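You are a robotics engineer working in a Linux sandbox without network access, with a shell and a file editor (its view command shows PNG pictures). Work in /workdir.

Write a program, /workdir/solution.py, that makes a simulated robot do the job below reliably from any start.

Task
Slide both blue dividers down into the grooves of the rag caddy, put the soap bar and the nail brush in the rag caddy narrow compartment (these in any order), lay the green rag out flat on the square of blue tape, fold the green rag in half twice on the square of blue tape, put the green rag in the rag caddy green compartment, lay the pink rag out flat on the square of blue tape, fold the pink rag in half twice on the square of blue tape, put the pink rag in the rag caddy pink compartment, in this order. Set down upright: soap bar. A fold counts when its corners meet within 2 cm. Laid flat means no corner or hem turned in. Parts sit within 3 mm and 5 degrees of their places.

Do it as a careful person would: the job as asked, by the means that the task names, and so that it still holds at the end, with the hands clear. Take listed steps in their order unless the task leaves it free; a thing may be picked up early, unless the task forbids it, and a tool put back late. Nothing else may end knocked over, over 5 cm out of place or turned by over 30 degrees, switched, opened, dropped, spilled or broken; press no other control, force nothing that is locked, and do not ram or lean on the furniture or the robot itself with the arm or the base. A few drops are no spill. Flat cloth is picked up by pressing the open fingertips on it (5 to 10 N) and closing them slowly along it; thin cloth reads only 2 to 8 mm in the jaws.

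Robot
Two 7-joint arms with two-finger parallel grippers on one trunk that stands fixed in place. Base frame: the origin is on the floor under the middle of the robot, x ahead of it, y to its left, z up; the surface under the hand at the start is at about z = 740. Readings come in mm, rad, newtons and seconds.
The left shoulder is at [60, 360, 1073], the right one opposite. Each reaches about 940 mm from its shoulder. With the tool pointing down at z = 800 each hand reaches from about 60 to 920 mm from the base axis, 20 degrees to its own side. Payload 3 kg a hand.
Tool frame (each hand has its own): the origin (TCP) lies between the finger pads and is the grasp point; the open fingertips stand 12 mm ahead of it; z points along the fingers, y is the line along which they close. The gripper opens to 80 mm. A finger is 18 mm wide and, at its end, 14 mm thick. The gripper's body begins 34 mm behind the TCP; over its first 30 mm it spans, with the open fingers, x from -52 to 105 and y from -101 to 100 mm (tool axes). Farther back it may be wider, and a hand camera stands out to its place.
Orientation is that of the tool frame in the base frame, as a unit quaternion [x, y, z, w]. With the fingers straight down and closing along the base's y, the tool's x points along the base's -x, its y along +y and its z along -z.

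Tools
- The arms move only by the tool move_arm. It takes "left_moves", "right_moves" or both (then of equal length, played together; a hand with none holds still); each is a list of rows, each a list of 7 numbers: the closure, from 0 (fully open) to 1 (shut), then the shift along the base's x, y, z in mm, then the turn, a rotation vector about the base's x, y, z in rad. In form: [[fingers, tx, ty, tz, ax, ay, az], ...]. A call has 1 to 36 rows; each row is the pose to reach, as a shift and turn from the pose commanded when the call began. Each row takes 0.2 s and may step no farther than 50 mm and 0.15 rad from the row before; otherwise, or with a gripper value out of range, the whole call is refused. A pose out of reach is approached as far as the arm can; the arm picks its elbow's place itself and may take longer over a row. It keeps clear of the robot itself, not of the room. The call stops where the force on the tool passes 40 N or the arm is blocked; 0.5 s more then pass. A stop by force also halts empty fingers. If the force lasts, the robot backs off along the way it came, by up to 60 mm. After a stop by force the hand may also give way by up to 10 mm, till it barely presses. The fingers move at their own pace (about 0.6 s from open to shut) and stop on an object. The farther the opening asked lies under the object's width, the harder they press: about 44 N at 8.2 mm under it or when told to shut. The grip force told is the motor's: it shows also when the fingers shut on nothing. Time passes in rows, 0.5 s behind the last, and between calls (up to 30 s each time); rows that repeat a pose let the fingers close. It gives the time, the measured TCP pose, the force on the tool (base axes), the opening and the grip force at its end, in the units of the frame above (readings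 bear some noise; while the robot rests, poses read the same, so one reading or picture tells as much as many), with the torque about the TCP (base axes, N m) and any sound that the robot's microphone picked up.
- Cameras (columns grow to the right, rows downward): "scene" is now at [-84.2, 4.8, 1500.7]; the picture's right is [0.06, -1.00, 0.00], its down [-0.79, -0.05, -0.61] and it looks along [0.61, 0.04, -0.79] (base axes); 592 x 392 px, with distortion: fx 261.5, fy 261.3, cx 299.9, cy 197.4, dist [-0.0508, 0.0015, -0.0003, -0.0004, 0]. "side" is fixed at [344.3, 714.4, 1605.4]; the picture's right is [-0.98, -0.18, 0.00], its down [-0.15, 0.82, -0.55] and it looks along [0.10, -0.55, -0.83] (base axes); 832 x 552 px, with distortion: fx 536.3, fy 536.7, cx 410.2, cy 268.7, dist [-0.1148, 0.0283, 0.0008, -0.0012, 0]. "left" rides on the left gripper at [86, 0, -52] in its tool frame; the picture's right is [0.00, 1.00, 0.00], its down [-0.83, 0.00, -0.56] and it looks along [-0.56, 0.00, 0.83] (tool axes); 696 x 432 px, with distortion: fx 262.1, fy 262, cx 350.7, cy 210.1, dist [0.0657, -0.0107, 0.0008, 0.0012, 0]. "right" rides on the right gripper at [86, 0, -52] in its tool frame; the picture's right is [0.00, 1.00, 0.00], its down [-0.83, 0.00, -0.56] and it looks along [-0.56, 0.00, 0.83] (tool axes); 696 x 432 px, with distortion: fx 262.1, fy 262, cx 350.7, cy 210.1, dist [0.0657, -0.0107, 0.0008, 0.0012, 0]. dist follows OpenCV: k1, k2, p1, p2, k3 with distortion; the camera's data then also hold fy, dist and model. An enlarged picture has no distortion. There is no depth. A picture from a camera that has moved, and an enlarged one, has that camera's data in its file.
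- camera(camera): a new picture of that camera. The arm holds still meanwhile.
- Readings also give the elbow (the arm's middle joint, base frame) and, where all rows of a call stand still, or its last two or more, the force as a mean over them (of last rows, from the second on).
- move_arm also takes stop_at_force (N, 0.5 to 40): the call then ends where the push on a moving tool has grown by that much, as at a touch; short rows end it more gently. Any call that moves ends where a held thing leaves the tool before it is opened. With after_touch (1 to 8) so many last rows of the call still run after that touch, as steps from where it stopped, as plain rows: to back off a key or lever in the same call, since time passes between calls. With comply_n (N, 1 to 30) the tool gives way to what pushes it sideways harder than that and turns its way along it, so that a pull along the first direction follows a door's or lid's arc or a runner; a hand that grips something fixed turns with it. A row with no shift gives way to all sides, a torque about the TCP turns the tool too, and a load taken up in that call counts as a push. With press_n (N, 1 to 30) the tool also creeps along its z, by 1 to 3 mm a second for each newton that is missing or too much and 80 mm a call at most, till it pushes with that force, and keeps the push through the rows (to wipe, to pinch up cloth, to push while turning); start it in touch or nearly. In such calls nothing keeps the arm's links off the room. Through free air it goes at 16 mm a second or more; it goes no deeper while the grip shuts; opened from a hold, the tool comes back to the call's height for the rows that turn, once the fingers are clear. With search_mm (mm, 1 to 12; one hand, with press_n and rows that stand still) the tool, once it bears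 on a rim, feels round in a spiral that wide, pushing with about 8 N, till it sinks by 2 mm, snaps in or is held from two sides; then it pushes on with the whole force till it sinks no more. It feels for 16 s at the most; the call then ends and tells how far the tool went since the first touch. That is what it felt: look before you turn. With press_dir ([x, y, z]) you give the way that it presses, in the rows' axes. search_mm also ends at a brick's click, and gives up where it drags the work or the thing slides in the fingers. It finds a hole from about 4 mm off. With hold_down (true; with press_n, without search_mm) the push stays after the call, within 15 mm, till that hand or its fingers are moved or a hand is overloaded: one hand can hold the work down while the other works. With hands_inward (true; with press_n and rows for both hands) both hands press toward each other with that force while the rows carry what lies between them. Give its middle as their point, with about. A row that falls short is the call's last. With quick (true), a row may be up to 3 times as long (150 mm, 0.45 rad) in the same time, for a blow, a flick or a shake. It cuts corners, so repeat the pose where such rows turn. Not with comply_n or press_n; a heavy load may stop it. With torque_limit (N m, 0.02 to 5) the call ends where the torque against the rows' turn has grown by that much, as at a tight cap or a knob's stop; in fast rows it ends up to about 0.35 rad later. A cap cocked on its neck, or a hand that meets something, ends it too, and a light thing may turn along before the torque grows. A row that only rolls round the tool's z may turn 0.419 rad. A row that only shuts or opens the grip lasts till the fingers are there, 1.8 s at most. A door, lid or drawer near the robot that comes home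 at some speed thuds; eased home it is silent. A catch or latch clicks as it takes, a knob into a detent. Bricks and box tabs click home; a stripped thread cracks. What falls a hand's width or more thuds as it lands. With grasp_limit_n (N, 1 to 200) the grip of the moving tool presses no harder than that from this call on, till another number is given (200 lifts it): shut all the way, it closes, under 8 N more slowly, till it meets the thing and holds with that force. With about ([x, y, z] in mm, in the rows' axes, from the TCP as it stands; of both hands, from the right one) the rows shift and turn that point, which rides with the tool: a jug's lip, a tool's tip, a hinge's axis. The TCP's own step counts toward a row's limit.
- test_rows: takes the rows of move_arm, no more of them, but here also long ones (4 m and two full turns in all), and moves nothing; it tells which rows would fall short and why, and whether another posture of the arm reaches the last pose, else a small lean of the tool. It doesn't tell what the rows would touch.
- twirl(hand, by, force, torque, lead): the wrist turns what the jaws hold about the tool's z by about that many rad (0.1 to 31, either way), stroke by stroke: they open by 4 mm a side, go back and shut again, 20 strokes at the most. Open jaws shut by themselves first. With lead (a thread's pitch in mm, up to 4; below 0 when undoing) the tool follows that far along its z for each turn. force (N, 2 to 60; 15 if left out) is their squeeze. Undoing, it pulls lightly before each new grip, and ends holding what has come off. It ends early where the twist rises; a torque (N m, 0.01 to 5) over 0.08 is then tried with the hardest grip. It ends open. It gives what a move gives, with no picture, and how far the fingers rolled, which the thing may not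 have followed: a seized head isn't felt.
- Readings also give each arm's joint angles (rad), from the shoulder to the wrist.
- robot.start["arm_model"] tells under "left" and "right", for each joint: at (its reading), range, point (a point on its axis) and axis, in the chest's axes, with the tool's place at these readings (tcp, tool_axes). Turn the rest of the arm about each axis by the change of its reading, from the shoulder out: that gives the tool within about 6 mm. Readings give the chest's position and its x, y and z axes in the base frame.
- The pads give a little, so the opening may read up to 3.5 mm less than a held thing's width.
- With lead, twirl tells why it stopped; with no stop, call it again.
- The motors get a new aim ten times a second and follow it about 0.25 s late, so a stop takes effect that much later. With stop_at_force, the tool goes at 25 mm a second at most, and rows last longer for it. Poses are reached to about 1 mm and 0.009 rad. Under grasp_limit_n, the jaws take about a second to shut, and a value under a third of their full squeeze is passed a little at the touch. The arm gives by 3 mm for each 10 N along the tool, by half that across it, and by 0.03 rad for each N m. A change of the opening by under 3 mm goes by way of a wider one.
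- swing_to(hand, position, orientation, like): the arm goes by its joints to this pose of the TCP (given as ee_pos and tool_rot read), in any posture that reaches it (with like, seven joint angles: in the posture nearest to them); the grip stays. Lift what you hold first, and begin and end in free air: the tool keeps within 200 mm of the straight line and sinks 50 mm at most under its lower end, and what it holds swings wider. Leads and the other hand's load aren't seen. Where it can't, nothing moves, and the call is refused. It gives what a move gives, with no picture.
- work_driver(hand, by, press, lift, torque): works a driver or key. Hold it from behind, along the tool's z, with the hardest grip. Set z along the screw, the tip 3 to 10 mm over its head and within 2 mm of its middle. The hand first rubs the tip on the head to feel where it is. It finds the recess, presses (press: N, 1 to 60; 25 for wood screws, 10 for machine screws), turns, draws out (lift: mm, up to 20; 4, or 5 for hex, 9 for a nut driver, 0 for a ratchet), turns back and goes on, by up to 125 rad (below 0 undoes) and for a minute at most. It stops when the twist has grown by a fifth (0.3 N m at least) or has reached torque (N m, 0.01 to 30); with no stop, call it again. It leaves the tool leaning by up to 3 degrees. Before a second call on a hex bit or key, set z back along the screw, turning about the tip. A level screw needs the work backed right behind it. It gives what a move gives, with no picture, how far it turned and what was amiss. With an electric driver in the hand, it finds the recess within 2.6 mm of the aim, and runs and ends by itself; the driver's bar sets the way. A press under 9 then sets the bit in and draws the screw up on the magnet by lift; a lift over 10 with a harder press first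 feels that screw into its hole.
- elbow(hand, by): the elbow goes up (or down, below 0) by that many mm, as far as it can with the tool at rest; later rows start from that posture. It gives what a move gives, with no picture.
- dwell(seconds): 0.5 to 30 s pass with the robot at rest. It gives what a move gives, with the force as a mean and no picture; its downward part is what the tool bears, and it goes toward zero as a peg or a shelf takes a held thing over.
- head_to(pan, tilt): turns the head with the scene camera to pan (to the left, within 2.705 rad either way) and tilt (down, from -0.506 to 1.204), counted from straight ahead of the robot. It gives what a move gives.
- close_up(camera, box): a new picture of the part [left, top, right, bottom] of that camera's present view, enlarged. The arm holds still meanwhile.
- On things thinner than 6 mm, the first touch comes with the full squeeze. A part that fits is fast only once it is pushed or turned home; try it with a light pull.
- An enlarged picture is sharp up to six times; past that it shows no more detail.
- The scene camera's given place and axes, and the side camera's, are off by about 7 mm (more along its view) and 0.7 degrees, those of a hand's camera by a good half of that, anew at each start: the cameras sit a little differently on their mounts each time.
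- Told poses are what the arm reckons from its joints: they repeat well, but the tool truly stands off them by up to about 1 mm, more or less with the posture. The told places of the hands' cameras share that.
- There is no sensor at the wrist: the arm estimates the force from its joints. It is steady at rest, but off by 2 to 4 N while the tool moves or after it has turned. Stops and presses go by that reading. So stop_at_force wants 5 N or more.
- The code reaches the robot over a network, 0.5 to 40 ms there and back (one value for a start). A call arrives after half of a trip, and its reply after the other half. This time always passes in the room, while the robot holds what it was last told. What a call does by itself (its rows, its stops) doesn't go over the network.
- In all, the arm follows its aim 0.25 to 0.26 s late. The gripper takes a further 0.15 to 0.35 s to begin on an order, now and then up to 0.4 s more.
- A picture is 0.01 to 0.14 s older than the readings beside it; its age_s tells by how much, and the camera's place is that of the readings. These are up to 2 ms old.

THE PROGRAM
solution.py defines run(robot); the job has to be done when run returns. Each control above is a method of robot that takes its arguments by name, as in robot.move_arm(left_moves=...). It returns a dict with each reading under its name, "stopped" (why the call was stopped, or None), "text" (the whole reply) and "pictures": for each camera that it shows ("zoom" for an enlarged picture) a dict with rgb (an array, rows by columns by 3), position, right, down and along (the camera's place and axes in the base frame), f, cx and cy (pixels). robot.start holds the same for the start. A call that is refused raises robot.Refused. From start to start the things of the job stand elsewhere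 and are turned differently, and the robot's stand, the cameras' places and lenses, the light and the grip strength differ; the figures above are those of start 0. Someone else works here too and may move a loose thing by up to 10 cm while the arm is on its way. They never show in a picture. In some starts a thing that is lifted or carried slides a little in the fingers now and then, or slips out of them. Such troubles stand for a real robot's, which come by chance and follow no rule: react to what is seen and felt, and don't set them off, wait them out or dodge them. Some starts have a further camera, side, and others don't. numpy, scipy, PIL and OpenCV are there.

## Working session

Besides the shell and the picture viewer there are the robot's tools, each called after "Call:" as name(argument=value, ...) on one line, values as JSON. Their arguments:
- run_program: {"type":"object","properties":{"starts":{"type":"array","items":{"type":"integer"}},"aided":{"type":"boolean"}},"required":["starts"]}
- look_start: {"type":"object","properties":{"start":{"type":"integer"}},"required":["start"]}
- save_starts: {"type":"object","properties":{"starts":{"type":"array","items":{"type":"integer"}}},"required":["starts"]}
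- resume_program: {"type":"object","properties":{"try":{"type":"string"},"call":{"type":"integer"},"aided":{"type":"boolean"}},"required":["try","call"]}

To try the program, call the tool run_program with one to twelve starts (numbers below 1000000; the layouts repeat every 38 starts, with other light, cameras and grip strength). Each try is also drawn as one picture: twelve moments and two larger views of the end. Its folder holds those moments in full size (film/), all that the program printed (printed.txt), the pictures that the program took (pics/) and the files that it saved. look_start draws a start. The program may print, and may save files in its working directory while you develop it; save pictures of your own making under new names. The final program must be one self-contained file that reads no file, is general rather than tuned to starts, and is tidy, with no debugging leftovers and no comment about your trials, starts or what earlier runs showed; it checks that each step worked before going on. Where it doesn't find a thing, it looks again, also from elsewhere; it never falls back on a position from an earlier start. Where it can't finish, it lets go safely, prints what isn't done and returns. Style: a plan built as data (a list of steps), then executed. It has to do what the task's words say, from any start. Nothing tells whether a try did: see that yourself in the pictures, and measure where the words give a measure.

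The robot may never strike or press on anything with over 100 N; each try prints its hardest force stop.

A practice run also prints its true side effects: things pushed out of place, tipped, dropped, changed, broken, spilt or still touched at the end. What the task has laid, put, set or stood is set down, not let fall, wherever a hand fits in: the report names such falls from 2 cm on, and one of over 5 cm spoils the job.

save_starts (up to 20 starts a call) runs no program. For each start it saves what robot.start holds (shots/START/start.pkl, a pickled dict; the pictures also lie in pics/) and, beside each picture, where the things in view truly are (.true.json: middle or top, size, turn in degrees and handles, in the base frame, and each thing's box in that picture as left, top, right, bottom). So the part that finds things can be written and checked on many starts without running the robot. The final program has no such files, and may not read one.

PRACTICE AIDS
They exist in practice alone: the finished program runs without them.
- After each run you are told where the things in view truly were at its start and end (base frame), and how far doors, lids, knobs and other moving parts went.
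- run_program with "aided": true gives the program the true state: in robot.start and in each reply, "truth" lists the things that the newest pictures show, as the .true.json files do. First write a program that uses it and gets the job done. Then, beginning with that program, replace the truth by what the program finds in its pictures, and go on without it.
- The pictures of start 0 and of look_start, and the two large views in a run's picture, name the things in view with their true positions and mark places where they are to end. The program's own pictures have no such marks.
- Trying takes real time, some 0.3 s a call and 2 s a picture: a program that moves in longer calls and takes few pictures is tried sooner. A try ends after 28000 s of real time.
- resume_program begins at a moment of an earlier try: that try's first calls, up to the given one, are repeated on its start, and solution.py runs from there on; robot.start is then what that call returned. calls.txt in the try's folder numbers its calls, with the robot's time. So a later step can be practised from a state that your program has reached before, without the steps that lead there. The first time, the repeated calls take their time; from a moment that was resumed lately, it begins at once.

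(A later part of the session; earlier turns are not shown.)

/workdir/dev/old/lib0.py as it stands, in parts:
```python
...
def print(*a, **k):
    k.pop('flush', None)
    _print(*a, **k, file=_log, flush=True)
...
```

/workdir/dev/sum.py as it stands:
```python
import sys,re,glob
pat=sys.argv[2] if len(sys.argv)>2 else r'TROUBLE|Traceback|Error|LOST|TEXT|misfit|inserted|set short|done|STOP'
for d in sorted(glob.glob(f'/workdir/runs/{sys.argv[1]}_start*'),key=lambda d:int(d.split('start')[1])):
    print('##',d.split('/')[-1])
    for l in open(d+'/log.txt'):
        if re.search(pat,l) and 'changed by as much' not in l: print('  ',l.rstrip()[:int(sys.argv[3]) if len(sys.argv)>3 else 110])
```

Call:
run_program(starts=[1,2,3,4,5,8,11], aided=true)

```text
start 1: the program ran to its end; ended at 344 s after 190 calls; force stops 0; side effects: none; picture: runs/033_start1/film.png
truly, at the start (base frame, mm): rag caddy middle [593.0, 296.0, 760.0], turned -100.0 degrees; divider middle [679.0, 12.0, 769.0], turned -19.0 degrees; divider middle [693.0, 54.0, 769.0], turned -19.0 degrees; soap bar middle [812.0, -11.0, 764.0], turned 71.0 degrees; rag caddy narrow compartment top [764.0, 264.0, 746.0], turned -100.0 degrees; nail brush middle [872.0, -32.0, 764.0], turned 71.0 degrees; green rag middle [420.0, -421.0, 760.0], its own corners [[368.0, -492.0, 744.0], [411.0, -423.0, 741.0], [407.0, -301.0, 741.0], [412.0, -487.0, 762.0]], 24% lying open; square of blue tape top [490.0, -40.0, 740.0], turned -90.0 degrees; rag caddy green compartment top [486.0, 316.0, 746.0], turned -100.0 degrees; pink rag middle [674.0, -333.0, 758.0], its own corners [[708.0, -378.0, 743.0], [728.0, -243.0, 744.0], [705.0, -269.0, 744.0], [608.0, -415.0, 741.0]], 30%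 lying open; rag caddy pink compartment top [657.0, 284.0, 746.0], turned -100.0 degrees; divider board middle [747.0, 12.0, 750.0], turned -19.0 degrees
truly, at the end (base frame, mm): rag caddy middle [595.0, 299.0, 760.0], turned -99.0 degrees; divider middle [574.0, 303.0, 769.0], turned -99.0 degrees; divider middle [744.0, 275.0, 769.0], turned -99.0 degrees; soap bar middle [763.0, 240.0, 764.0], turned 81.0 degrees; rag caddy narrow compartment top [766.0, 271.0, 746.0], turned -99.0 degrees; nail brush middle [778.0, 320.0, 764.0], turned 80.0 degrees; green rag middle [420.0, -421.0, 760.0], its own corners [[368.0, -492.0, 744.0], [411.0, -423.0, 741.0], [407.0, -301.0, 741.0], [412.0, -487.0, 762.0]], 24% lying open; square of blue tape top [490.0, -40.0, 740.0], turned -90.0 degrees; rag caddy green compartment top [487.0, 317.0, 746.0], turned -99.0 degrees; pink rag middle [674.0, -333.0, 758.0], its own corners [[708.0, -378.0, 743.0], [728.0, -243.0, 744.0], [705.0, -269.0, 744.0], [608.0, -415.0, 741.0]], 30% lying open; rag caddy pink compartment top [659.0, 289.0, 746.0], turned -99.0 degrees

start 2: the program ran to its end; ended at 108 s after 62 calls; force stops 0; side effects: none; picture: runs/033_start2/film.png
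truly, at the start (base frame, mm): rag caddy middle [420.0, 228.0, 760.0], turned 179.0 degrees; divider middle [660.0, -221.0, 769.0], turned 40.0 degrees; divider middle [631.0, -188.0, 769.0], turned 40.0 degrees; soap bar middle [747.0, -119.0, 764.0], turned 130.0 degrees; rag caddy narrow compartment top [417.0, 54.0, 746.0], turned 179.0 degrees; nail brush middle [796.0, -77.0, 764.0], turned 130.0 degrees; green rag middle [353.0, -435.0, 758.0], its own corners [[291.0, -530.0, 741.0], [336.0, -447.0, 741.0], [355.0, -308.0, 741.0], [341.0, -489.0, 771.0]], 27% lying open; square of blue tape top [440.0, -140.0, 740.0], turned -90.0 degrees; rag caddy green compartment top [422.0, 337.0, 746.0], turned 179.0 degrees; pink rag middle [575.0, -434.0, 759.0], its own corners [[623.0, -445.0, 741.0], [584.0, -342.0, 750.0], [528.0, -341.0, 741.0], [549.0, -554.0, 741.0]], 34% lying open; rag caddy pink compartment top [419.0, 163.0, 746.0], turned 179.0 degrees; divider board middle [695.0, -163.0, 750.0], turned 40.0 degrees
truly, at the end (base frame, mm): rag caddy middle [459.0, 327.0, 760.0], turned 179.0 degrees; divider middle [456.0, 356.0, 786.0], turned 173.0 degrees; divider middle [550.0, -128.0, 769.0], turned 40.0 degrees; soap bar middle [666.0, -59.0, 764.0], turned 130.0 degrees; rag caddy narrow compartment top [458.0, 153.0, 746.0], turned 179.0 degrees; nail brush middle [714.0, -18.0, 764.0], turned 130.0 degrees; green rag middle [353.0, -435.0, 758.0], its own corners [[291.0, -530.0, 741.0], [336.0, -447.0, 741.0], [355.0, -308.0, 741.0], [341.0, -489.0, 771.0]], 27% lying open; square of blue tape top [440.0, -140.0, 740.0], turned -90.0 degrees; rag caddy green compartment top [460.0, 436.0, 746.0], turned 179.0 degrees; pink rag middle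 [575.0, -434.0, 759.0], its own corners [[623.0, -445.0, 741.0], [584.0, -342.0, 750.0], [528.0, -341.0, 741.0], [549.0, -554.0, 741.0]], 34% lying open; rag caddy pink compartment top [459.0, 262.0, 746.0], turned 179.0 degrees; divider board middle [614.0, -103.0, 750.0], turned 40.0 degrees
TROUBLE slide the first divider into its grooves the divider is lost

start 3: the program ran to its end; ended at 55 s after 39 calls; force stops 0; side effects: none; picture: runs/033_start3/film.png
truly, at the start (base frame, mm): rag caddy middle [581.0, 298.0, 760.0], turned -88.0 degrees; divider middle [411.0, 23.0, 769.0], turned 4.0 degrees; divider middle [408.0, 67.0, 769.0], turned 4.0 degrees; soap bar middle [542.0, 54.0, 764.0], turned 94.0 degrees; rag caddy narrow compartment top [755.0, 303.0, 746.0], turned -88.0 degrees; nail brush middle [606.0, 59.0, 764.0], turned 94.0 degrees; green rag middle [343.0, -391.0, 760.0], its own corners [[272.0, -456.0, 743.0], [325.0, -395.0, 741.0], [350.0, -285.0, 741.0], [295.0, -420.0, 777.0]], 23% lying open; square of blue tape top [440.0, -90.0, 740.0], turned -90.0 degrees; rag caddy green compartment top [472.0, 295.0, 746.0], turned -88.0 degrees; pink rag middle [554.0, -365.0, 760.0], its own corners [[580.0, -396.0, 741.0], [568.0, -279.0, 743.0], [569.0, -268.0, 742.0], [457.0, -458.0, 741.0]], 35% lying open; rag caddy pink compartment top [646.0, 300.0, 746.0], turned -88.0 degrees; divider board middle [475.0, 50.0, 750.0], turned 4.0 degrees
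truly, at the end (base frame, mm): rag caddy middle [581.0, 298.0, 760.0], turned -88.0 degrees; divider middle [402.0, 22.0, 769.0], turned 4.0 degrees; divider middle [408.0, 67.0, 769.0], turned 4.0 degrees; soap bar middle [542.0, 54.0, 764.0], turned 94.0 degrees; rag caddy narrow compartment top [755.0, 303.0, 746.0], turned -88.0 degrees; nail brush middle [606.0, 59.0, 764.0], turned 94.0 degrees; green rag middle [343.0, -391.0, 760.0], its own corners [[272.0, -456.0, 743.0], [325.0, -395.0, 741.0], [350.0, -285.0, 741.0], [295.0, -420.0, 777.0]], 23% lying open; square of blue tape top [440.0, -90.0, 740.0], turned -90.0 degrees; rag caddy green compartment top [472.0, 295.0, 746.0], turned -88.0 degrees; pink rag middle [554.0, -365.0, 760.0], its own corners [[580.0, -396.0, 741.0], [568.0, -279.0, 743.0], [569.0, -268.0, 742.0], [457.0, -458.0, 741.0]], 35% lying open; rag caddy pink compartment top [646.0, 300.0, 746.0], turned -88.0 degrees
TROUBLE slide the first divider into its grooves the divider is lost

start 4: the program ran to its end; ended at 284 s after 147 calls; force stops 0; side effects: none; picture: runs/033_start4/film.png
truly, at the start (base frame, mm): rag caddy middle [596.0, 117.0, 760.0], turned 175.0 degrees; divider middle [883.0, -159.0, 769.0], turned 112.0 degrees; divider middle [842.0, -175.0, 769.0], turned 112.0 degrees; soap bar middle [813.0, -43.0, 764.0], turned -158.0 degrees; rag caddy narrow compartment top [581.0, -56.0, 746.0], turned 175.0 degrees; nail brush middle [790.0, 16.0, 764.0], turned -158.0 degrees; green rag middle [478.0, -372.0, 758.0], its own corners [[406.0, -459.0, 741.0], [445.0, -388.0, 741.0], [485.0, -248.0, 741.0], [468.0, -427.0, 747.0]], 28% lying open; square of blue tape top [540.0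, -90.0, 740.0], turned -90.0 degrees; rag caddy green compartment top [606.0, 226.0, 746.0], turned 175.0 degrees; pink rag middle [676.0, -397.0, 759.0], its own corners [[706.0, -436.0, 741.0], [707.0, -299.0, 748.0], [643.0, -296.0, 741.0], [620.0, -527.0, 741.0]], 37% lying open; rag caddy pink compartment top [590.0, 53.0, 746.0], turned 175.0 degrees
truly, at the end (base frame, mm): rag caddy middle [596.0, 118.0, 760.0], turned 175.0 degrees; divider middle [599.0, 140.0, 769.0], turned 175.0 degrees; divider middle [584.0, -33.0, 769.0], turned 175.0 degrees; soap bar middle [550.0, -54.0, 764.0], turned 176.0 degrees; rag caddy narrow compartment top [582.0, -55.0, 746.0], turned 175.0 degrees; nail brush middle [632.0, -62.0, 764.0], turned 175.0 degrees; green rag middle [478.0, -372.0, 758.0], its own corners [[406.0, -459.0, 741.0], [445.0, -388.0, 741.0], [485.0, -248.0, 741.0], [468.0, -427.0, 747.0]], 28% lying open; square of blue tape top [540.0, -90.0, 740.0], turned -90.0 degrees; rag caddy green compartment top [605.0, 226.0, 746.0], turned 175.0 degrees; pink rag middle [676.0, -397.0, 759.0], its own corners [[706.0, -436.0, 741.0], [707.0, -299.0, 748.0], [643.0, -296.0, 741.0], [620.0, -527.0, 741.0]], 37% lying open; rag caddy pink compartment top [591.0, 53.0, 746.0], turned 175.0 degrees

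start 5: the program ran to its end; ended at 217 s after 120 calls; force stops 0; side effects: rag divider2 is still touched; picture: runs/033_start5/film.png
truly, at the start (base frame, mm): rag caddy middle [487.0, 253.0, 760.0], turned -7.0 degrees; divider middle [669.0, -135.0, 769.0], turned -7.0 degrees; divider middle [674.0, -91.0, 769.0], turned -7.0 degrees; soap bar middle [804.0, -130.0, 764.0], turned 83.0 degrees; rag caddy narrow compartment top [509.0, 425.0, 746.0], turned -7.0 degrees; nail brush middle [867.0, -138.0, 764.0], turned 83.0 degrees; green rag middle [363.0, -427.0, 757.0], its own corners [[308.0, -514.0, 741.0], [348.0, -432.0, 741.0], [369.0, -308.0, 741.0], [330.0, -474.0, 743.0]], 26% lying open; square of blue tape top [440.0, -90.0, 740.0], turned -90.0 degrees; rag caddy green compartment top [473.0, 145.0, 746.0], turned -7.0 degrees; pink rag middle [531.0, -476.0, 757.0], its own corners [[538.0, -525.0, 742.0], [594.0, -384.0, 744.0], [513.0, -381.0, 741.0], [442.0, -576.0, 741.0]], 35% lying open; rag caddy pink compartment top [495.0, 317.0, 746.0], turned -7.0 degrees; divider board middle [736.0, -121.0, 750.0], turned -7.0 degrees
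truly, at the end (base frame, mm): rag caddy middle [427.0, 561.0, 760.0], turned -8.0 degrees; divider middle [424.0, 539.0, 769.0], turned -8.0 degrees; divider middle [578.0, 299.0, 1127.0], turned 0.0 degrees; soap bar middle [642.0, -29.0, 764.0], turned 82.0 degrees; rag caddy narrow compartment top [451.0, 733.0, 746.0], turned -8.0 degrees; nail brush middle [705.0, -38.0, 764.0], turned 82.0 degrees; green rag middle [363.0, -427.0, 757.0], its own corners [[308.0, -514.0, 741.0], [348.0, -432.0, 741.0], [369.0, -308.0, 741.0], [330.0, -474.0, 743.0]], 26% lying open; square of blue tape top [440.0, -90.0, 740.0], turned -90.0 degrees; rag caddy green compartment top [412.0, 453.0, 746.0], turned -8.0 degrees; pink rag middle [531.0, -476.0, 757.0], its own corners [[538.0, -525.0, 742.0], [594.0, -384.0, 744.0], [513.0, -381.0, 741.0], [442.0, -576.0, 741.0]], 35% lying open; rag caddy pink compartment top [436.0, 625.0, 746.0], turned -8.0 degrees
TROUBLE slide the second divider into its grooves a divider does not find its grooves

start 8: the program ran to its end; ended at 324 s after 160 calls; force stops 0; side effects: none; picture: runs/033_start8/film.png
truly, at the start (base frame, mm): rag caddy middle [353.0, 32.0, 760.0], turned -165.0 degrees; divider middle [660.0, -23.0, 769.0], turned -84.0 degrees; divider middle [704.0, -19.0, 769.0], turned -84.0 degrees; soap bar middle [695.0, -153.0, 764.0], turned 6.0 degrees; rag caddy narrow compartment top [396.0, -136.0, 746.0], turned -165.0 degrees; nail brush middle [701.0, -217.0, 764.0], turned 6.0 degrees; green rag middle [272.0, -387.0, 759.0], its own corners [[196.0, -436.0, 741.0], [257.0, -386.0, 741.0], [295.0, -272.0, 741.0], [273.0, -456.0, 771.0]], 24% lying open; square of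 blue tape top [390.0, -90.0, 740.0], turned -90.0 degrees; rag caddy green compartment top [325.0, 137.0, 746.0], turned -165.0 degrees; pink rag middle [471.0, -445.0, 757.0], its own corners [[495.0, -495.0, 741.0], [538.0, -373.0, 744.0], [495.0, -395.0, 752.0], [404.0, -513.0, 742.0]], 32% lying open; rag caddy pink compartment top [369.0, -31.0, 746.0], turned -165.0 degrees; divider board middle [688.0, -86.0, 750.0], turned -84.0 degrees
truly, at the end (base frame, mm): rag caddy middle [352.0, 31.0, 760.0], turned -165.0 degrees; divider middle [346.0, 52.0, 769.0], turned 14.0 degrees; divider middle [390.0, -115.0, 769.0], turned 15.0 degrees; soap bar middle [364.0, -146.0, 764.0], turned 15.0 degrees; rag caddy narrow compartment top [395.0, -137.0, 746.0], turned -165.0 degrees; nail brush middle [445.0, -126.0, 764.0], turned 14.0 degrees; green rag middle [272.0, -387.0, 759.0], its own corners [[196.0, -436.0, 741.0], [257.0, -386.0, 741.0], [295.0, -272.0, 741.0], [273.0, -456.0, 771.0]], 24% lying open; square of blue tape top [390.0, -90.0, 740.0], turned -90.0 degrees; rag caddy green compartment top [324.0, 136.0, 746.0], turned -165.0 degrees; pink rag middle [471.0, -445.0, 757.0], its own corners [[495.0, -495.0, 741.0], [538.0, -373.0, 744.0], [495.0, -395.0, 752.0], [404.0, -513.0, 742.0]], 32% lying open; rag caddy pink compartment top [368.0, -32.0, 746.0], turned -165.0 degrees

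start 11: the program ran to its end; ended at 346 s after 192 calls; force stops 0; side effects: none; picture: runs/033_start11/film.png
truly, at the start (base frame, mm): rag caddy middle [587.0, 206.0, 760.0], turned 129.0 degrees; divider middle [735.0, -208.0, 769.0], turned 34.0 degrees; divider middle [711.0, -171.0, 769.0], turned 34.0 degrees; soap bar middle [833.0, -115.0, 764.0], turned 124.0 degrees; rag caddy narrow compartment top [452.0, 96.0, 746.0], turned 129.0 degrees; nail brush middle [886.0, -79.0, 764.0], turned 124.0 degrees; green rag middle [377.0, -422.0, 760.0], its own corners [[313.0, -510.0, 741.0], [361.0, -428.0, 741.0], [377.0, -298.0, 741.0], [371.0, -479.0, 769.0]], 26% lying open; square of blue tape top [440.0, -90.0, 740.0], turned -90.0 degrees; rag caddy green compartment top [671.0, 274.0, 746.0], turned 129.0 degrees; pink rag middle [549.0, -456.0, 757.0], its own corners [[563.0, -496.0, 741.0], [595.0, -386.0, 741.0], [582.0, -393.0, 741.0], [485.0, -528.0, 741.0]], 33% lying open; rag caddy pink compartment top [537.0, 165.0, 746.0], turned 129.0 degrees; divider board middle [777.0, -153.0, 750.0], turned 34.0 degrees
truly, at the end (base frame, mm): rag caddy middle [587.0, 207.0, 760.0], turned 129.0 degrees; divider middle [604.0, 221.0, 769.0], turned 129.0 degrees; divider middle [470.0, 111.0, 769.0], turned 130.0 degrees; soap bar middle [432.0, 121.0, 764.0], turned 130.0 degrees; rag caddy narrow compartment top [453.0, 97.0, 746.0], turned 129.0 degrees; nail brush middle [487.0, 59.0, 764.0], turned 129.0 degrees; green rag middle [377.0, -422.0, 760.0], its own corners [[313.0, -510.0, 741.0], [361.0, -428.0, 741.0], [377.0, -298.0, 741.0], [371.0, -479.0, 769.0]], 26% lying open; square of blue tape top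 [440.0, -90.0, 740.0], turned -90.0 degrees; rag caddy green compartment top [671.0, 276.0, 746.0], turned 129.0 degrees; pink rag middle [549.0, -456.0, 757.0], its own corners [[563.0, -496.0, 741.0], [595.0, -386.0, 741.0], [582.0, -393.0, 741.0], [485.0, -528.0, 741.0]], 33% lying open; rag caddy pink compartment top [537.0, 166.0, 746.0], turned 129.0 degrees
```

```bash
cd /workdir/dev; python3 sum.py 033 'TROUBLE|Traceback|Error|LOST|TEXT|inserted|done|STOP' 75
```

```text
## 033_start1
   102s c60 inserted ends [ 1.5 12.8] | l p[603.5 345.2 779. ] y-100.3 F[-3.4 
   134s c80 inserted ends [-4.4 52.9] | l p[773.5 316.  779.5] y-100.0 F[-3.8 
   151s c89 inserted ends [-4.6 47.2] | l p[773.7 318.6 779.1] y-100.2 F[-2.4 
   168s c98 inserted ends [-4.2 50.6] | l p[774.3 319.8 779.4] y-99.7 F[-2.2  
   185s c107 inserted ends [-3.8 48.4] | l p[775.  322.7 779.5] y-98.8 F[-3.3 
   201s c116 inserted ends [2.7 7.6] | l p[775.2 325.7 779.2] y-98.4 F[-2.8 -0
   344s c190 done
## 033_start2
   105s c60 LOST divider [{'name': 'divider', 'centre': [456.0, 356.0, 786.0],
   105s c60 TROUBLE the divider is lost
   108s c62 done
## 033_start3
   52s c37 LOST divider [{'name': 'divider', 'centre': [402.0, 22.0, 769.0], '
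   52s c37 TROUBLE the divider is lost
   55s c39 done
## 033_start4
   125s c62 inserted ends [3.1 0.4] | l p[581.7 400.7 779.4] y-5.7 F[ 0.4 -0.5
   160s c82 inserted ends [2.  1.9] | l p[563.3 227.6 779.1] y-5.8 F[0.4 1.5 0
   284s c147 done
## 033_start5
   113s c62 inserted ends [-5.6  4.8] | l p[463.5 351.1 780.2] y-7.6 F[1.7 0.2
   149s c85 inserted ends [352.3 346.8] | l p[ 560.4  299.6 1130.8] y-0.2 F[-0
   183s c100 inserted ends [ 3.  38.6] | l p[431.8 711.9 795.4] y-8.5 F[-0.9 -
   197s c108 inserted ends [19.9 26.8] | l p[430.7 712.6 805.2] y-8.5 F[-1.9 -
   212s c117 inserted ends [ 8.5 25. ] | l p[429.8 713.3 794.3] y-8.2 F[ 0.5  
   214s c118 TROUBLE a divider does not find its grooves
   217s c120 done
## 033_start8
   124s c63 inserted ends [ 2.5 -1.8] | l p[449.5 408.2 798.1] y13.8 F[-0.1  1
   158s c83 inserted ends [2.4 1.6] | l p[491.4 239.3 779.3] y14.0 F[-2.1  2. 
   169s c90    TEXT left hand out of reach, approached as far as the arm can: 
   324s c160 done
## 033_start11
   116s c62 inserted ends [ 4.4 -3.2] | l p[591.9 391.6 778.9] y-51.7 F[-0.9  
   149s c82 inserted ends [-0.  16.2] | l p[454.6 284.1 779.4] y-51.4 F[ 0.3  
   346s c192 done
```

```bash
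cd /workdir/runs; echo S2; sed -n '/first divider/,$p' 033_start2/log.txt | cut -c1-210; echo S3;  sed -n '/first divider/,$p' 033_start3/log.txt | cut -c1-210; echo S5; sed -n '/second divider/,$p' 033_start5/log.txt | cut -c1-190 | head -24; echo S1;  sed -n '/second divider/,$p' 033_start1/log.txt | cut -c1-190 | head -17; echo S8; grep -A2 -B3 "out of reach" 033_start8/log.txt | cut -c1-260
```

```text
S2
81s c46 ===== slide the first divider into its grooves
84s c48 recheck doubt 0.59 divider board (252, 276, 0.51) [-0.1  0.9  0.3]
84s c48 on board divider (252, 276, 0.51) [ 578.6 -161.1  769. ] tilt 0.0 err [0.6 0.9 0. ] true tilt 0
91s c51 grip divider | l p[ 590.8 -150.7  778.5] y-139.8 F[-0.2  2.4  0.7] w5.5
102s c58 recheck doubt 0.59 rag caddy (217, 217, 0.15) [ 0.2 -0.3  0.2]
105s c60 recheck doubt 0.75 divider board (213, 268, 0.67) [-0.1  0.9  0.4]
105s c60 LOST divider [{'name': 'divider', 'centre': [456.0, 356.0, 786.0], 'size': [173.0, 6.0, 46.0], 'yaw': 173.0, 'tilt': 20, 'foot_top_z': [745.0, 826.0]}, {'name': 'divider', 'centre': [550.0, -128.0, 769
105s c60 TROUBLE the divider is lost
108s c62 done
S3
32s c24 ===== slide the first divider into its grooves
35s c26 recheck doubt 0.58 divider board (252, 279, 0.36) [-0.1 -0.4  0. ]
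35s c26 on board divider (252, 279, 0.36) [411.6  22.9 769. ] tilt 0.0 err [ 0.6 -0.1  0. ] true tilt 0
42s c29 grip divider | l p[395.5  21.6 779.3] y4.0 F[-1.4  2.3 -1.7] w5.6
50s c35 recheck doubt 0.54 rag caddy (305, 305, 0.18) [ 1.2  0.4 -0.4]
52s c37 recheck doubt 0.72 divider board (177, 210, 0.32) [-0.4  0.3  0.1]
52s c37 LOST divider [{'name': 'divider', 'centre': [402.0, 22.0, 769.0], 'size': [173.0, 6.0, 46.0], 'yaw': 4.0, 'tilt': 0, 'foot_top_z': [746.0, 792.0]}, {'name': 'divider', 'centre': [408.0, 67.0, 769.0], 's
52s c37 TROUBLE the divider is lost
55s c39 done
S5
118s c66 ===== slide the second divider into its grooves
122s c68 recheck doubt 0.67 divider board (230, 263, 0.38) [-0.1  0.9 -0.4]
122s c68 on board divider (230, 263, 0.38) [512.3  10.3 769. ] tilt 0.0 err [-0.7  1.3  0. ] true tilt 0
128s c71 grip divider | l p[496.6  12.2 779. ] y-7.3 F[ 0.2 -1.4  1.3] w5.5
133s c74 recheck doubt 1.12 rag caddy (132, 143, 0.52) [-0.3  1.3  0.1]
133s c74 in jaws doubt 3.12 [62, 54, 61] [-16.7   0.3  11.7] [-0.   1.1 -0.2] divider (93, 112, 0.36) [503.7 521.  839.6] tilt 1.4 err [-0.3  1.  -1.4] true tilt 0
134s c76 recheck doubt 1.34 rag caddy (102, 111, 0.47) [-0.4  1.3 -0. ]
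134s c76 in jaws doubt 3.52 [52, 52, 52] [-16.7   0.1  12.1] [-0.   1.4 -0.1] divider (91, 116, 0.56) [503.4 520.2 812.4] tilt 0.4 err [ 0.4  0.2 -2.6] true tilt 1
144s c79 threaded [0.05, 0.01, -0.14] | l p[485.  523.5 809.3] y-8.3 F[-0.3 -0.8  0.2] w5.8
147s c81    STOP in row 4 (left hand): the force on the tool changed by as much as w
147s c82 recheck doubt 2.64 rag caddy (66, 67, 0.48) [-1.5  2.4 -0.1]
149s c85 survey score 0.76 doubt 1.21 rag caddy (255, 303, 0.51) [-0.3  1.2  0.1] [-4.2 -0.8  0. ]
149s c85 inserted ends [352.3 346.8] | l p[ 560.4  299.6 1130.8] y-0.2 F[-0.8  0.6  0.2] w5.8
164s c89 recheck doubt inf rag caddy (3, 3, 0.0) [  53.7 -185.8    0.1]
166s c92 survey score 0.58 doubt 1.51 rag caddy (200, 271, 0.46) [ 0.4  1.4 -0.5] [-5.2  2.2  0. ]
171s c94 recheck doubt 1.29 rag caddy (109, 109, 0.34) [-0.8  2.  -0.5]
171s c94 in jaws doubt 3.51 [67, 59, 62] [-17.3   0.2  10.2] [-0.  -2.2 -0.1] divider (95, 111, 0.47) [451.9 708.7 815. ] tilt 3.7 err [-0.1  0.7 -2. ] true tilt 5
180s c97 threaded [-0.15, -0.02, 0.05] | l p[432.3 711.4 807.9] y-8.4 F[-0.2  1.6 -0.8] w5.8
183s c99    STOP in row 4 (left hand): the force on the tool changed by as much as w
183s c100 recheck doubt 1.89 rag caddy (69, 74, 0.34) [-1.   1.9 -0.4]
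183s c100 in jaws doubt 4.48 [59, 58, 59] [-19.3   0.3   5.6] [ -0.  -13.5   0.3] divider (86, 97, 0.36) [450.8 709.4 789.3] tilt 11.9 err [1.8 0.4 0.3] true tilt 9
183s c100 inserted ends [ 3.  38.6] | l p[431.8 711.9 795.4] y-8.5 F[-0.9 -1.1  0.2] w5.8
186s c103 recheck doubt 1.00 rag caddy (102, 102, 0.11) [-1.3  1.2 -0.2]
186s c103 in jaws doubt 4.14 [71, 70, 72] [-18.3   0.1   8.2] [ 0.  -9.3 -0. ] divider (108, 108, 0.45) [448.5 711.2 811.2] tilt 4.3 err [-0.5  0.2 -1.8] true tilt 3
S1
108s c64 ===== slide the second divider into its grooves
110s c66 recheck doubt 0.72 divider board (232, 267, 0.52) [0.5 0.1 0.2]
110s c66 on board divider (232, 267, 0.52) [575.1 136.1 769. ] tilt 0.0 err [0.1 1.1 0. ] true tilt 0
116s c69 grip divider | l p[560.3 140.8 779.5] y-18.6 F[ 3.1  0.4 -1. ] w5.7
121s c72 recheck doubt 1.00 rag caddy (147, 163, 0.66) [ 2.4  0.7 -0.3]
121s c72 in jaws doubt 4.83 [63, 59, 62] [-16.2   0.3   8.4] [ 0.  -0.9 -0.1] divider (97, 97, 0.51) [770.9 299.  843.3] tilt 1.2 err [-0.1 -1.   2.3] true tilt 0
122s c74 recheck doubt 1.21 rag caddy (107, 129, 0.44) [ 2.7  0.2 -0.2]
122s c74 in jaws doubt 4.89 [57, 59, 58] [-15.3   0.5   9.8] [0.  0.5 0. ] divider (96, 96, 0.62) [771.2 301.2 811.6] tilt 1.4 err [0.2 0.2 0.6] true tilt 1
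131s c77 threaded [-0.12, 0.56, -0.11] | l p[773.5 315.8 806.8] y-100.0 F[ 4.7 -0.7 -0.8] w5.7
134s c80 recheck doubt 1.47 rag caddy (86, 86, 0.25) [ 1.6 -0.2  0. ]
134s c80 in jaws doubt 5.69 [21, 20, 25] [-18.    0.8 -12.2] [ -0.  -18.3   0.2] divider (47, 62, 0.49) [771.2 298.3 792. ] tilt 19.3 err [ 0.2 -2.7 23. ] true tilt 0
134s c80 inserted ends [-4.4 52.9] | l p[773.5 316.  779.5] y-100.0 F[-3.8  0.7  3.9] w5.7
138s c83 recheck doubt 0.99 rag caddy (106, 107, 0.27) [ 1.4 -0.1 -0. ]
138s c83 in jaws doubt 6.07 [55, 41, 57] [-15.9   0.6   8.8] [ 0.  -0.6 -0.1] divider (93, 94, 0.63) [772.9 309.5 794.7] tilt 17.4 err [ 0.9 -0.5  1.7] true tilt 17
148s c86 threaded [-0.06, -0.07, 0.12] | l p[773.2 318.8 806.5] y-100.3 F[-3.   1.2 -1.9] w5.7
151s c89 recheck doubt 1.86 rag caddy (73, 75, 0.2) [1.8 0.4 0.2]
151s c89 in jaws doubt 5.07 [14, 22, 35] [-18.    0.6 -10.3] [  0.  -18.    0.4] divider (56, 68, 0.31) [771.  300.6 789.2] tilt 17.4 err [ 0.  -2.4 20.2] true tilt 0
S8
163s c87 ===== put the nail brush in
166s c89 recheck doubt 0.94 divider board (154, 189, 0.66) [-0.7 -0.4  0.7]
166s c89 on board nail brush (154, 189, 0.66) [ 598.4 -179.8  764. ] tilt 0.0 err [ 0.4 -0.8  0. ] true tilt 0
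169s c90    TEXT left hand out of reach, approached as far as the arm can: row 11 (row 11: the arm would meet the other arm; short by 5.0 mm and 0.052 rad)
177s c92 grip nail brush | l p[ 599.  -179.5  771.9] y-84.2 F[ 0.9 -0.7  0.9] w63.5
181s c95 recheck doubt 1.30 rag caddy (126, 133, 0.45) [ 0.  -1.8  0. ]
```

```bash
cd /workdir/runs; sed -n '50,56p' 033_start2/calls.txt; sed -n '28,33p' 033_start3/calls.txt; cat 033_start2/printed.txt | head; cd /workdir; cat > solution.py <<'E'
def run(robot):
    f=open('log.txt','w')
    rows=[[1,0,0,z,0,0,0] for z in (9,18,45.5,73)]
    r=robot.move_arm(left_moves=rows)
    print(r['text'],r['stopped'],file=f)
    r=robot.dwell(seconds=0.5)
    print(r['left_width'],r['left_grip_force'],file=f)
    robot.camera(camera='left')
E
```

```text
50 89.6 s move_arm
51 90.8 s move_arm
52 92.1 s move_arm
53 96.4 s move_arm
54 97.9 s move_arm
55 100.0 s move_arm
56 100.0 s close_up
28 40.4 s move_arm
29 41.7 s move_arm
30 43.1 s move_arm
31 44.4 s move_arm
32 46.9 s move_arm
33 46.9 s close_up
TROUBLE slide the first divider into its grooves the divider is lost
```

Call:
resume_program(try="033_start3", call=29, aided=true)

```text
start 3: the program ran to its end; ended at 44 s after 3 calls; force stops 0; side effects: none; picture: runs/034_start3/film.png
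truly, at the start (base frame, mm): rag caddy middle [581.0, 298.0, 760.0], turned -88.0 degrees; divider middle [411.0, 23.0, 769.0], turned 4.0 degrees; divider middle [408.0, 67.0, 769.0], turned 4.0 degrees; soap bar middle [542.0, 54.0, 764.0], turned 94.0 degrees; rag caddy narrow compartment top [755.0, 303.0, 746.0], turned -88.0 degrees; nail brush middle [606.0, 59.0, 764.0], turned 94.0 degrees; green rag middle [343.0, -391.0, 760.0], its own corners [[272.0, -456.0, 743.0], [325.0, -395.0, 741.0], [350.0, -285.0, 741.0], [295.0, -420.0, 777.0]], 23% lying open; square of blue tape top [440.0, -90.0, 740.0], turned -90.0 degrees; rag caddy green compartment top [472.0, 295.0, 746.0], turned -88.0 degrees; pink rag middle [554.0, -365.0, 760.0], its own corners [[580.0, -396.0, 741.0], [568.0, -279.0, 743.0], [569.0, -268.0, 742.0], [457.0, -458.0, 741.0]], 35% lying open; rag caddy pink compartment top [646.0, 300.0, 746.0], turned -88.0 degrees; divider board middle [475.0, 50.0, 750.0], turned 4.0 degrees
truly, at the end (base frame, mm): rag caddy middle [581.0, 298.0, 760.0], turned -88.0 degrees; divider middle [407.0, 22.0, 769.0], turned 4.0 degrees; divider middle [408.0, 67.0, 769.0], turned 4.0 degrees; soap bar middle [542.0, 54.0, 764.0], turned 94.0 degrees; rag caddy narrow compartment top [755.0, 303.0, 746.0], turned -88.0 degrees; nail brush middle [606.0, 59.0, 764.0], turned 94.0 degrees; green rag middle [343.0, -391.0, 760.0], its own corners [[272.0, -456.0, 743.0], [325.0, -395.0, 741.0], [350.0, -285.0, 741.0], [295.0, -420.0, 777.0]], 23% lying open; square of blue tape top [440.0, -90.0, 740.0], turned -90.0 degrees; rag caddy green compartment top [472.0, 295.0, 746.0], turned -88.0 degrees; pink rag middle [554.0, -365.0, 760.0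], its own corners [[580.0, -396.0, 741.0], [568.0, -279.0, 743.0], [569.0, -268.0, 742.0], [457.0, -458.0, 741.0]], 35% lying open; rag caddy pink compartment top [646.0, 300.0, 746.0], turned -88.0 degrees; divider board middle [475.0, 49.0, 750.0], turned 4.0 degrees
```

```bash
cd /workdir/runs; grep -v "^right_\|chest" 034_start3/log.txt
```

```text
clock: 43.0
left_ee_pos: [396.0, 22.2, 852.0]
left_tool_rot: [-0.035, 0.999, -0.002, 0.002]
left_contact_force: [-0.6, -0.2, -0.9]
left_torque: [-0.11, 0.02, 0.02]
left_width: 0.0
left_grip_force: 23.2
left_joint angles: [0.581, 0.202, 0.195, 2.484, -0.091, 0.456, 0.923]
left_elbow: [170.9, 268.0, 1365.9]
left joints allow a turn about the tool's z of: [5.236, -1.222]
head pan, tilt: [-0.086, 0.922] None
0.0 23.8
```

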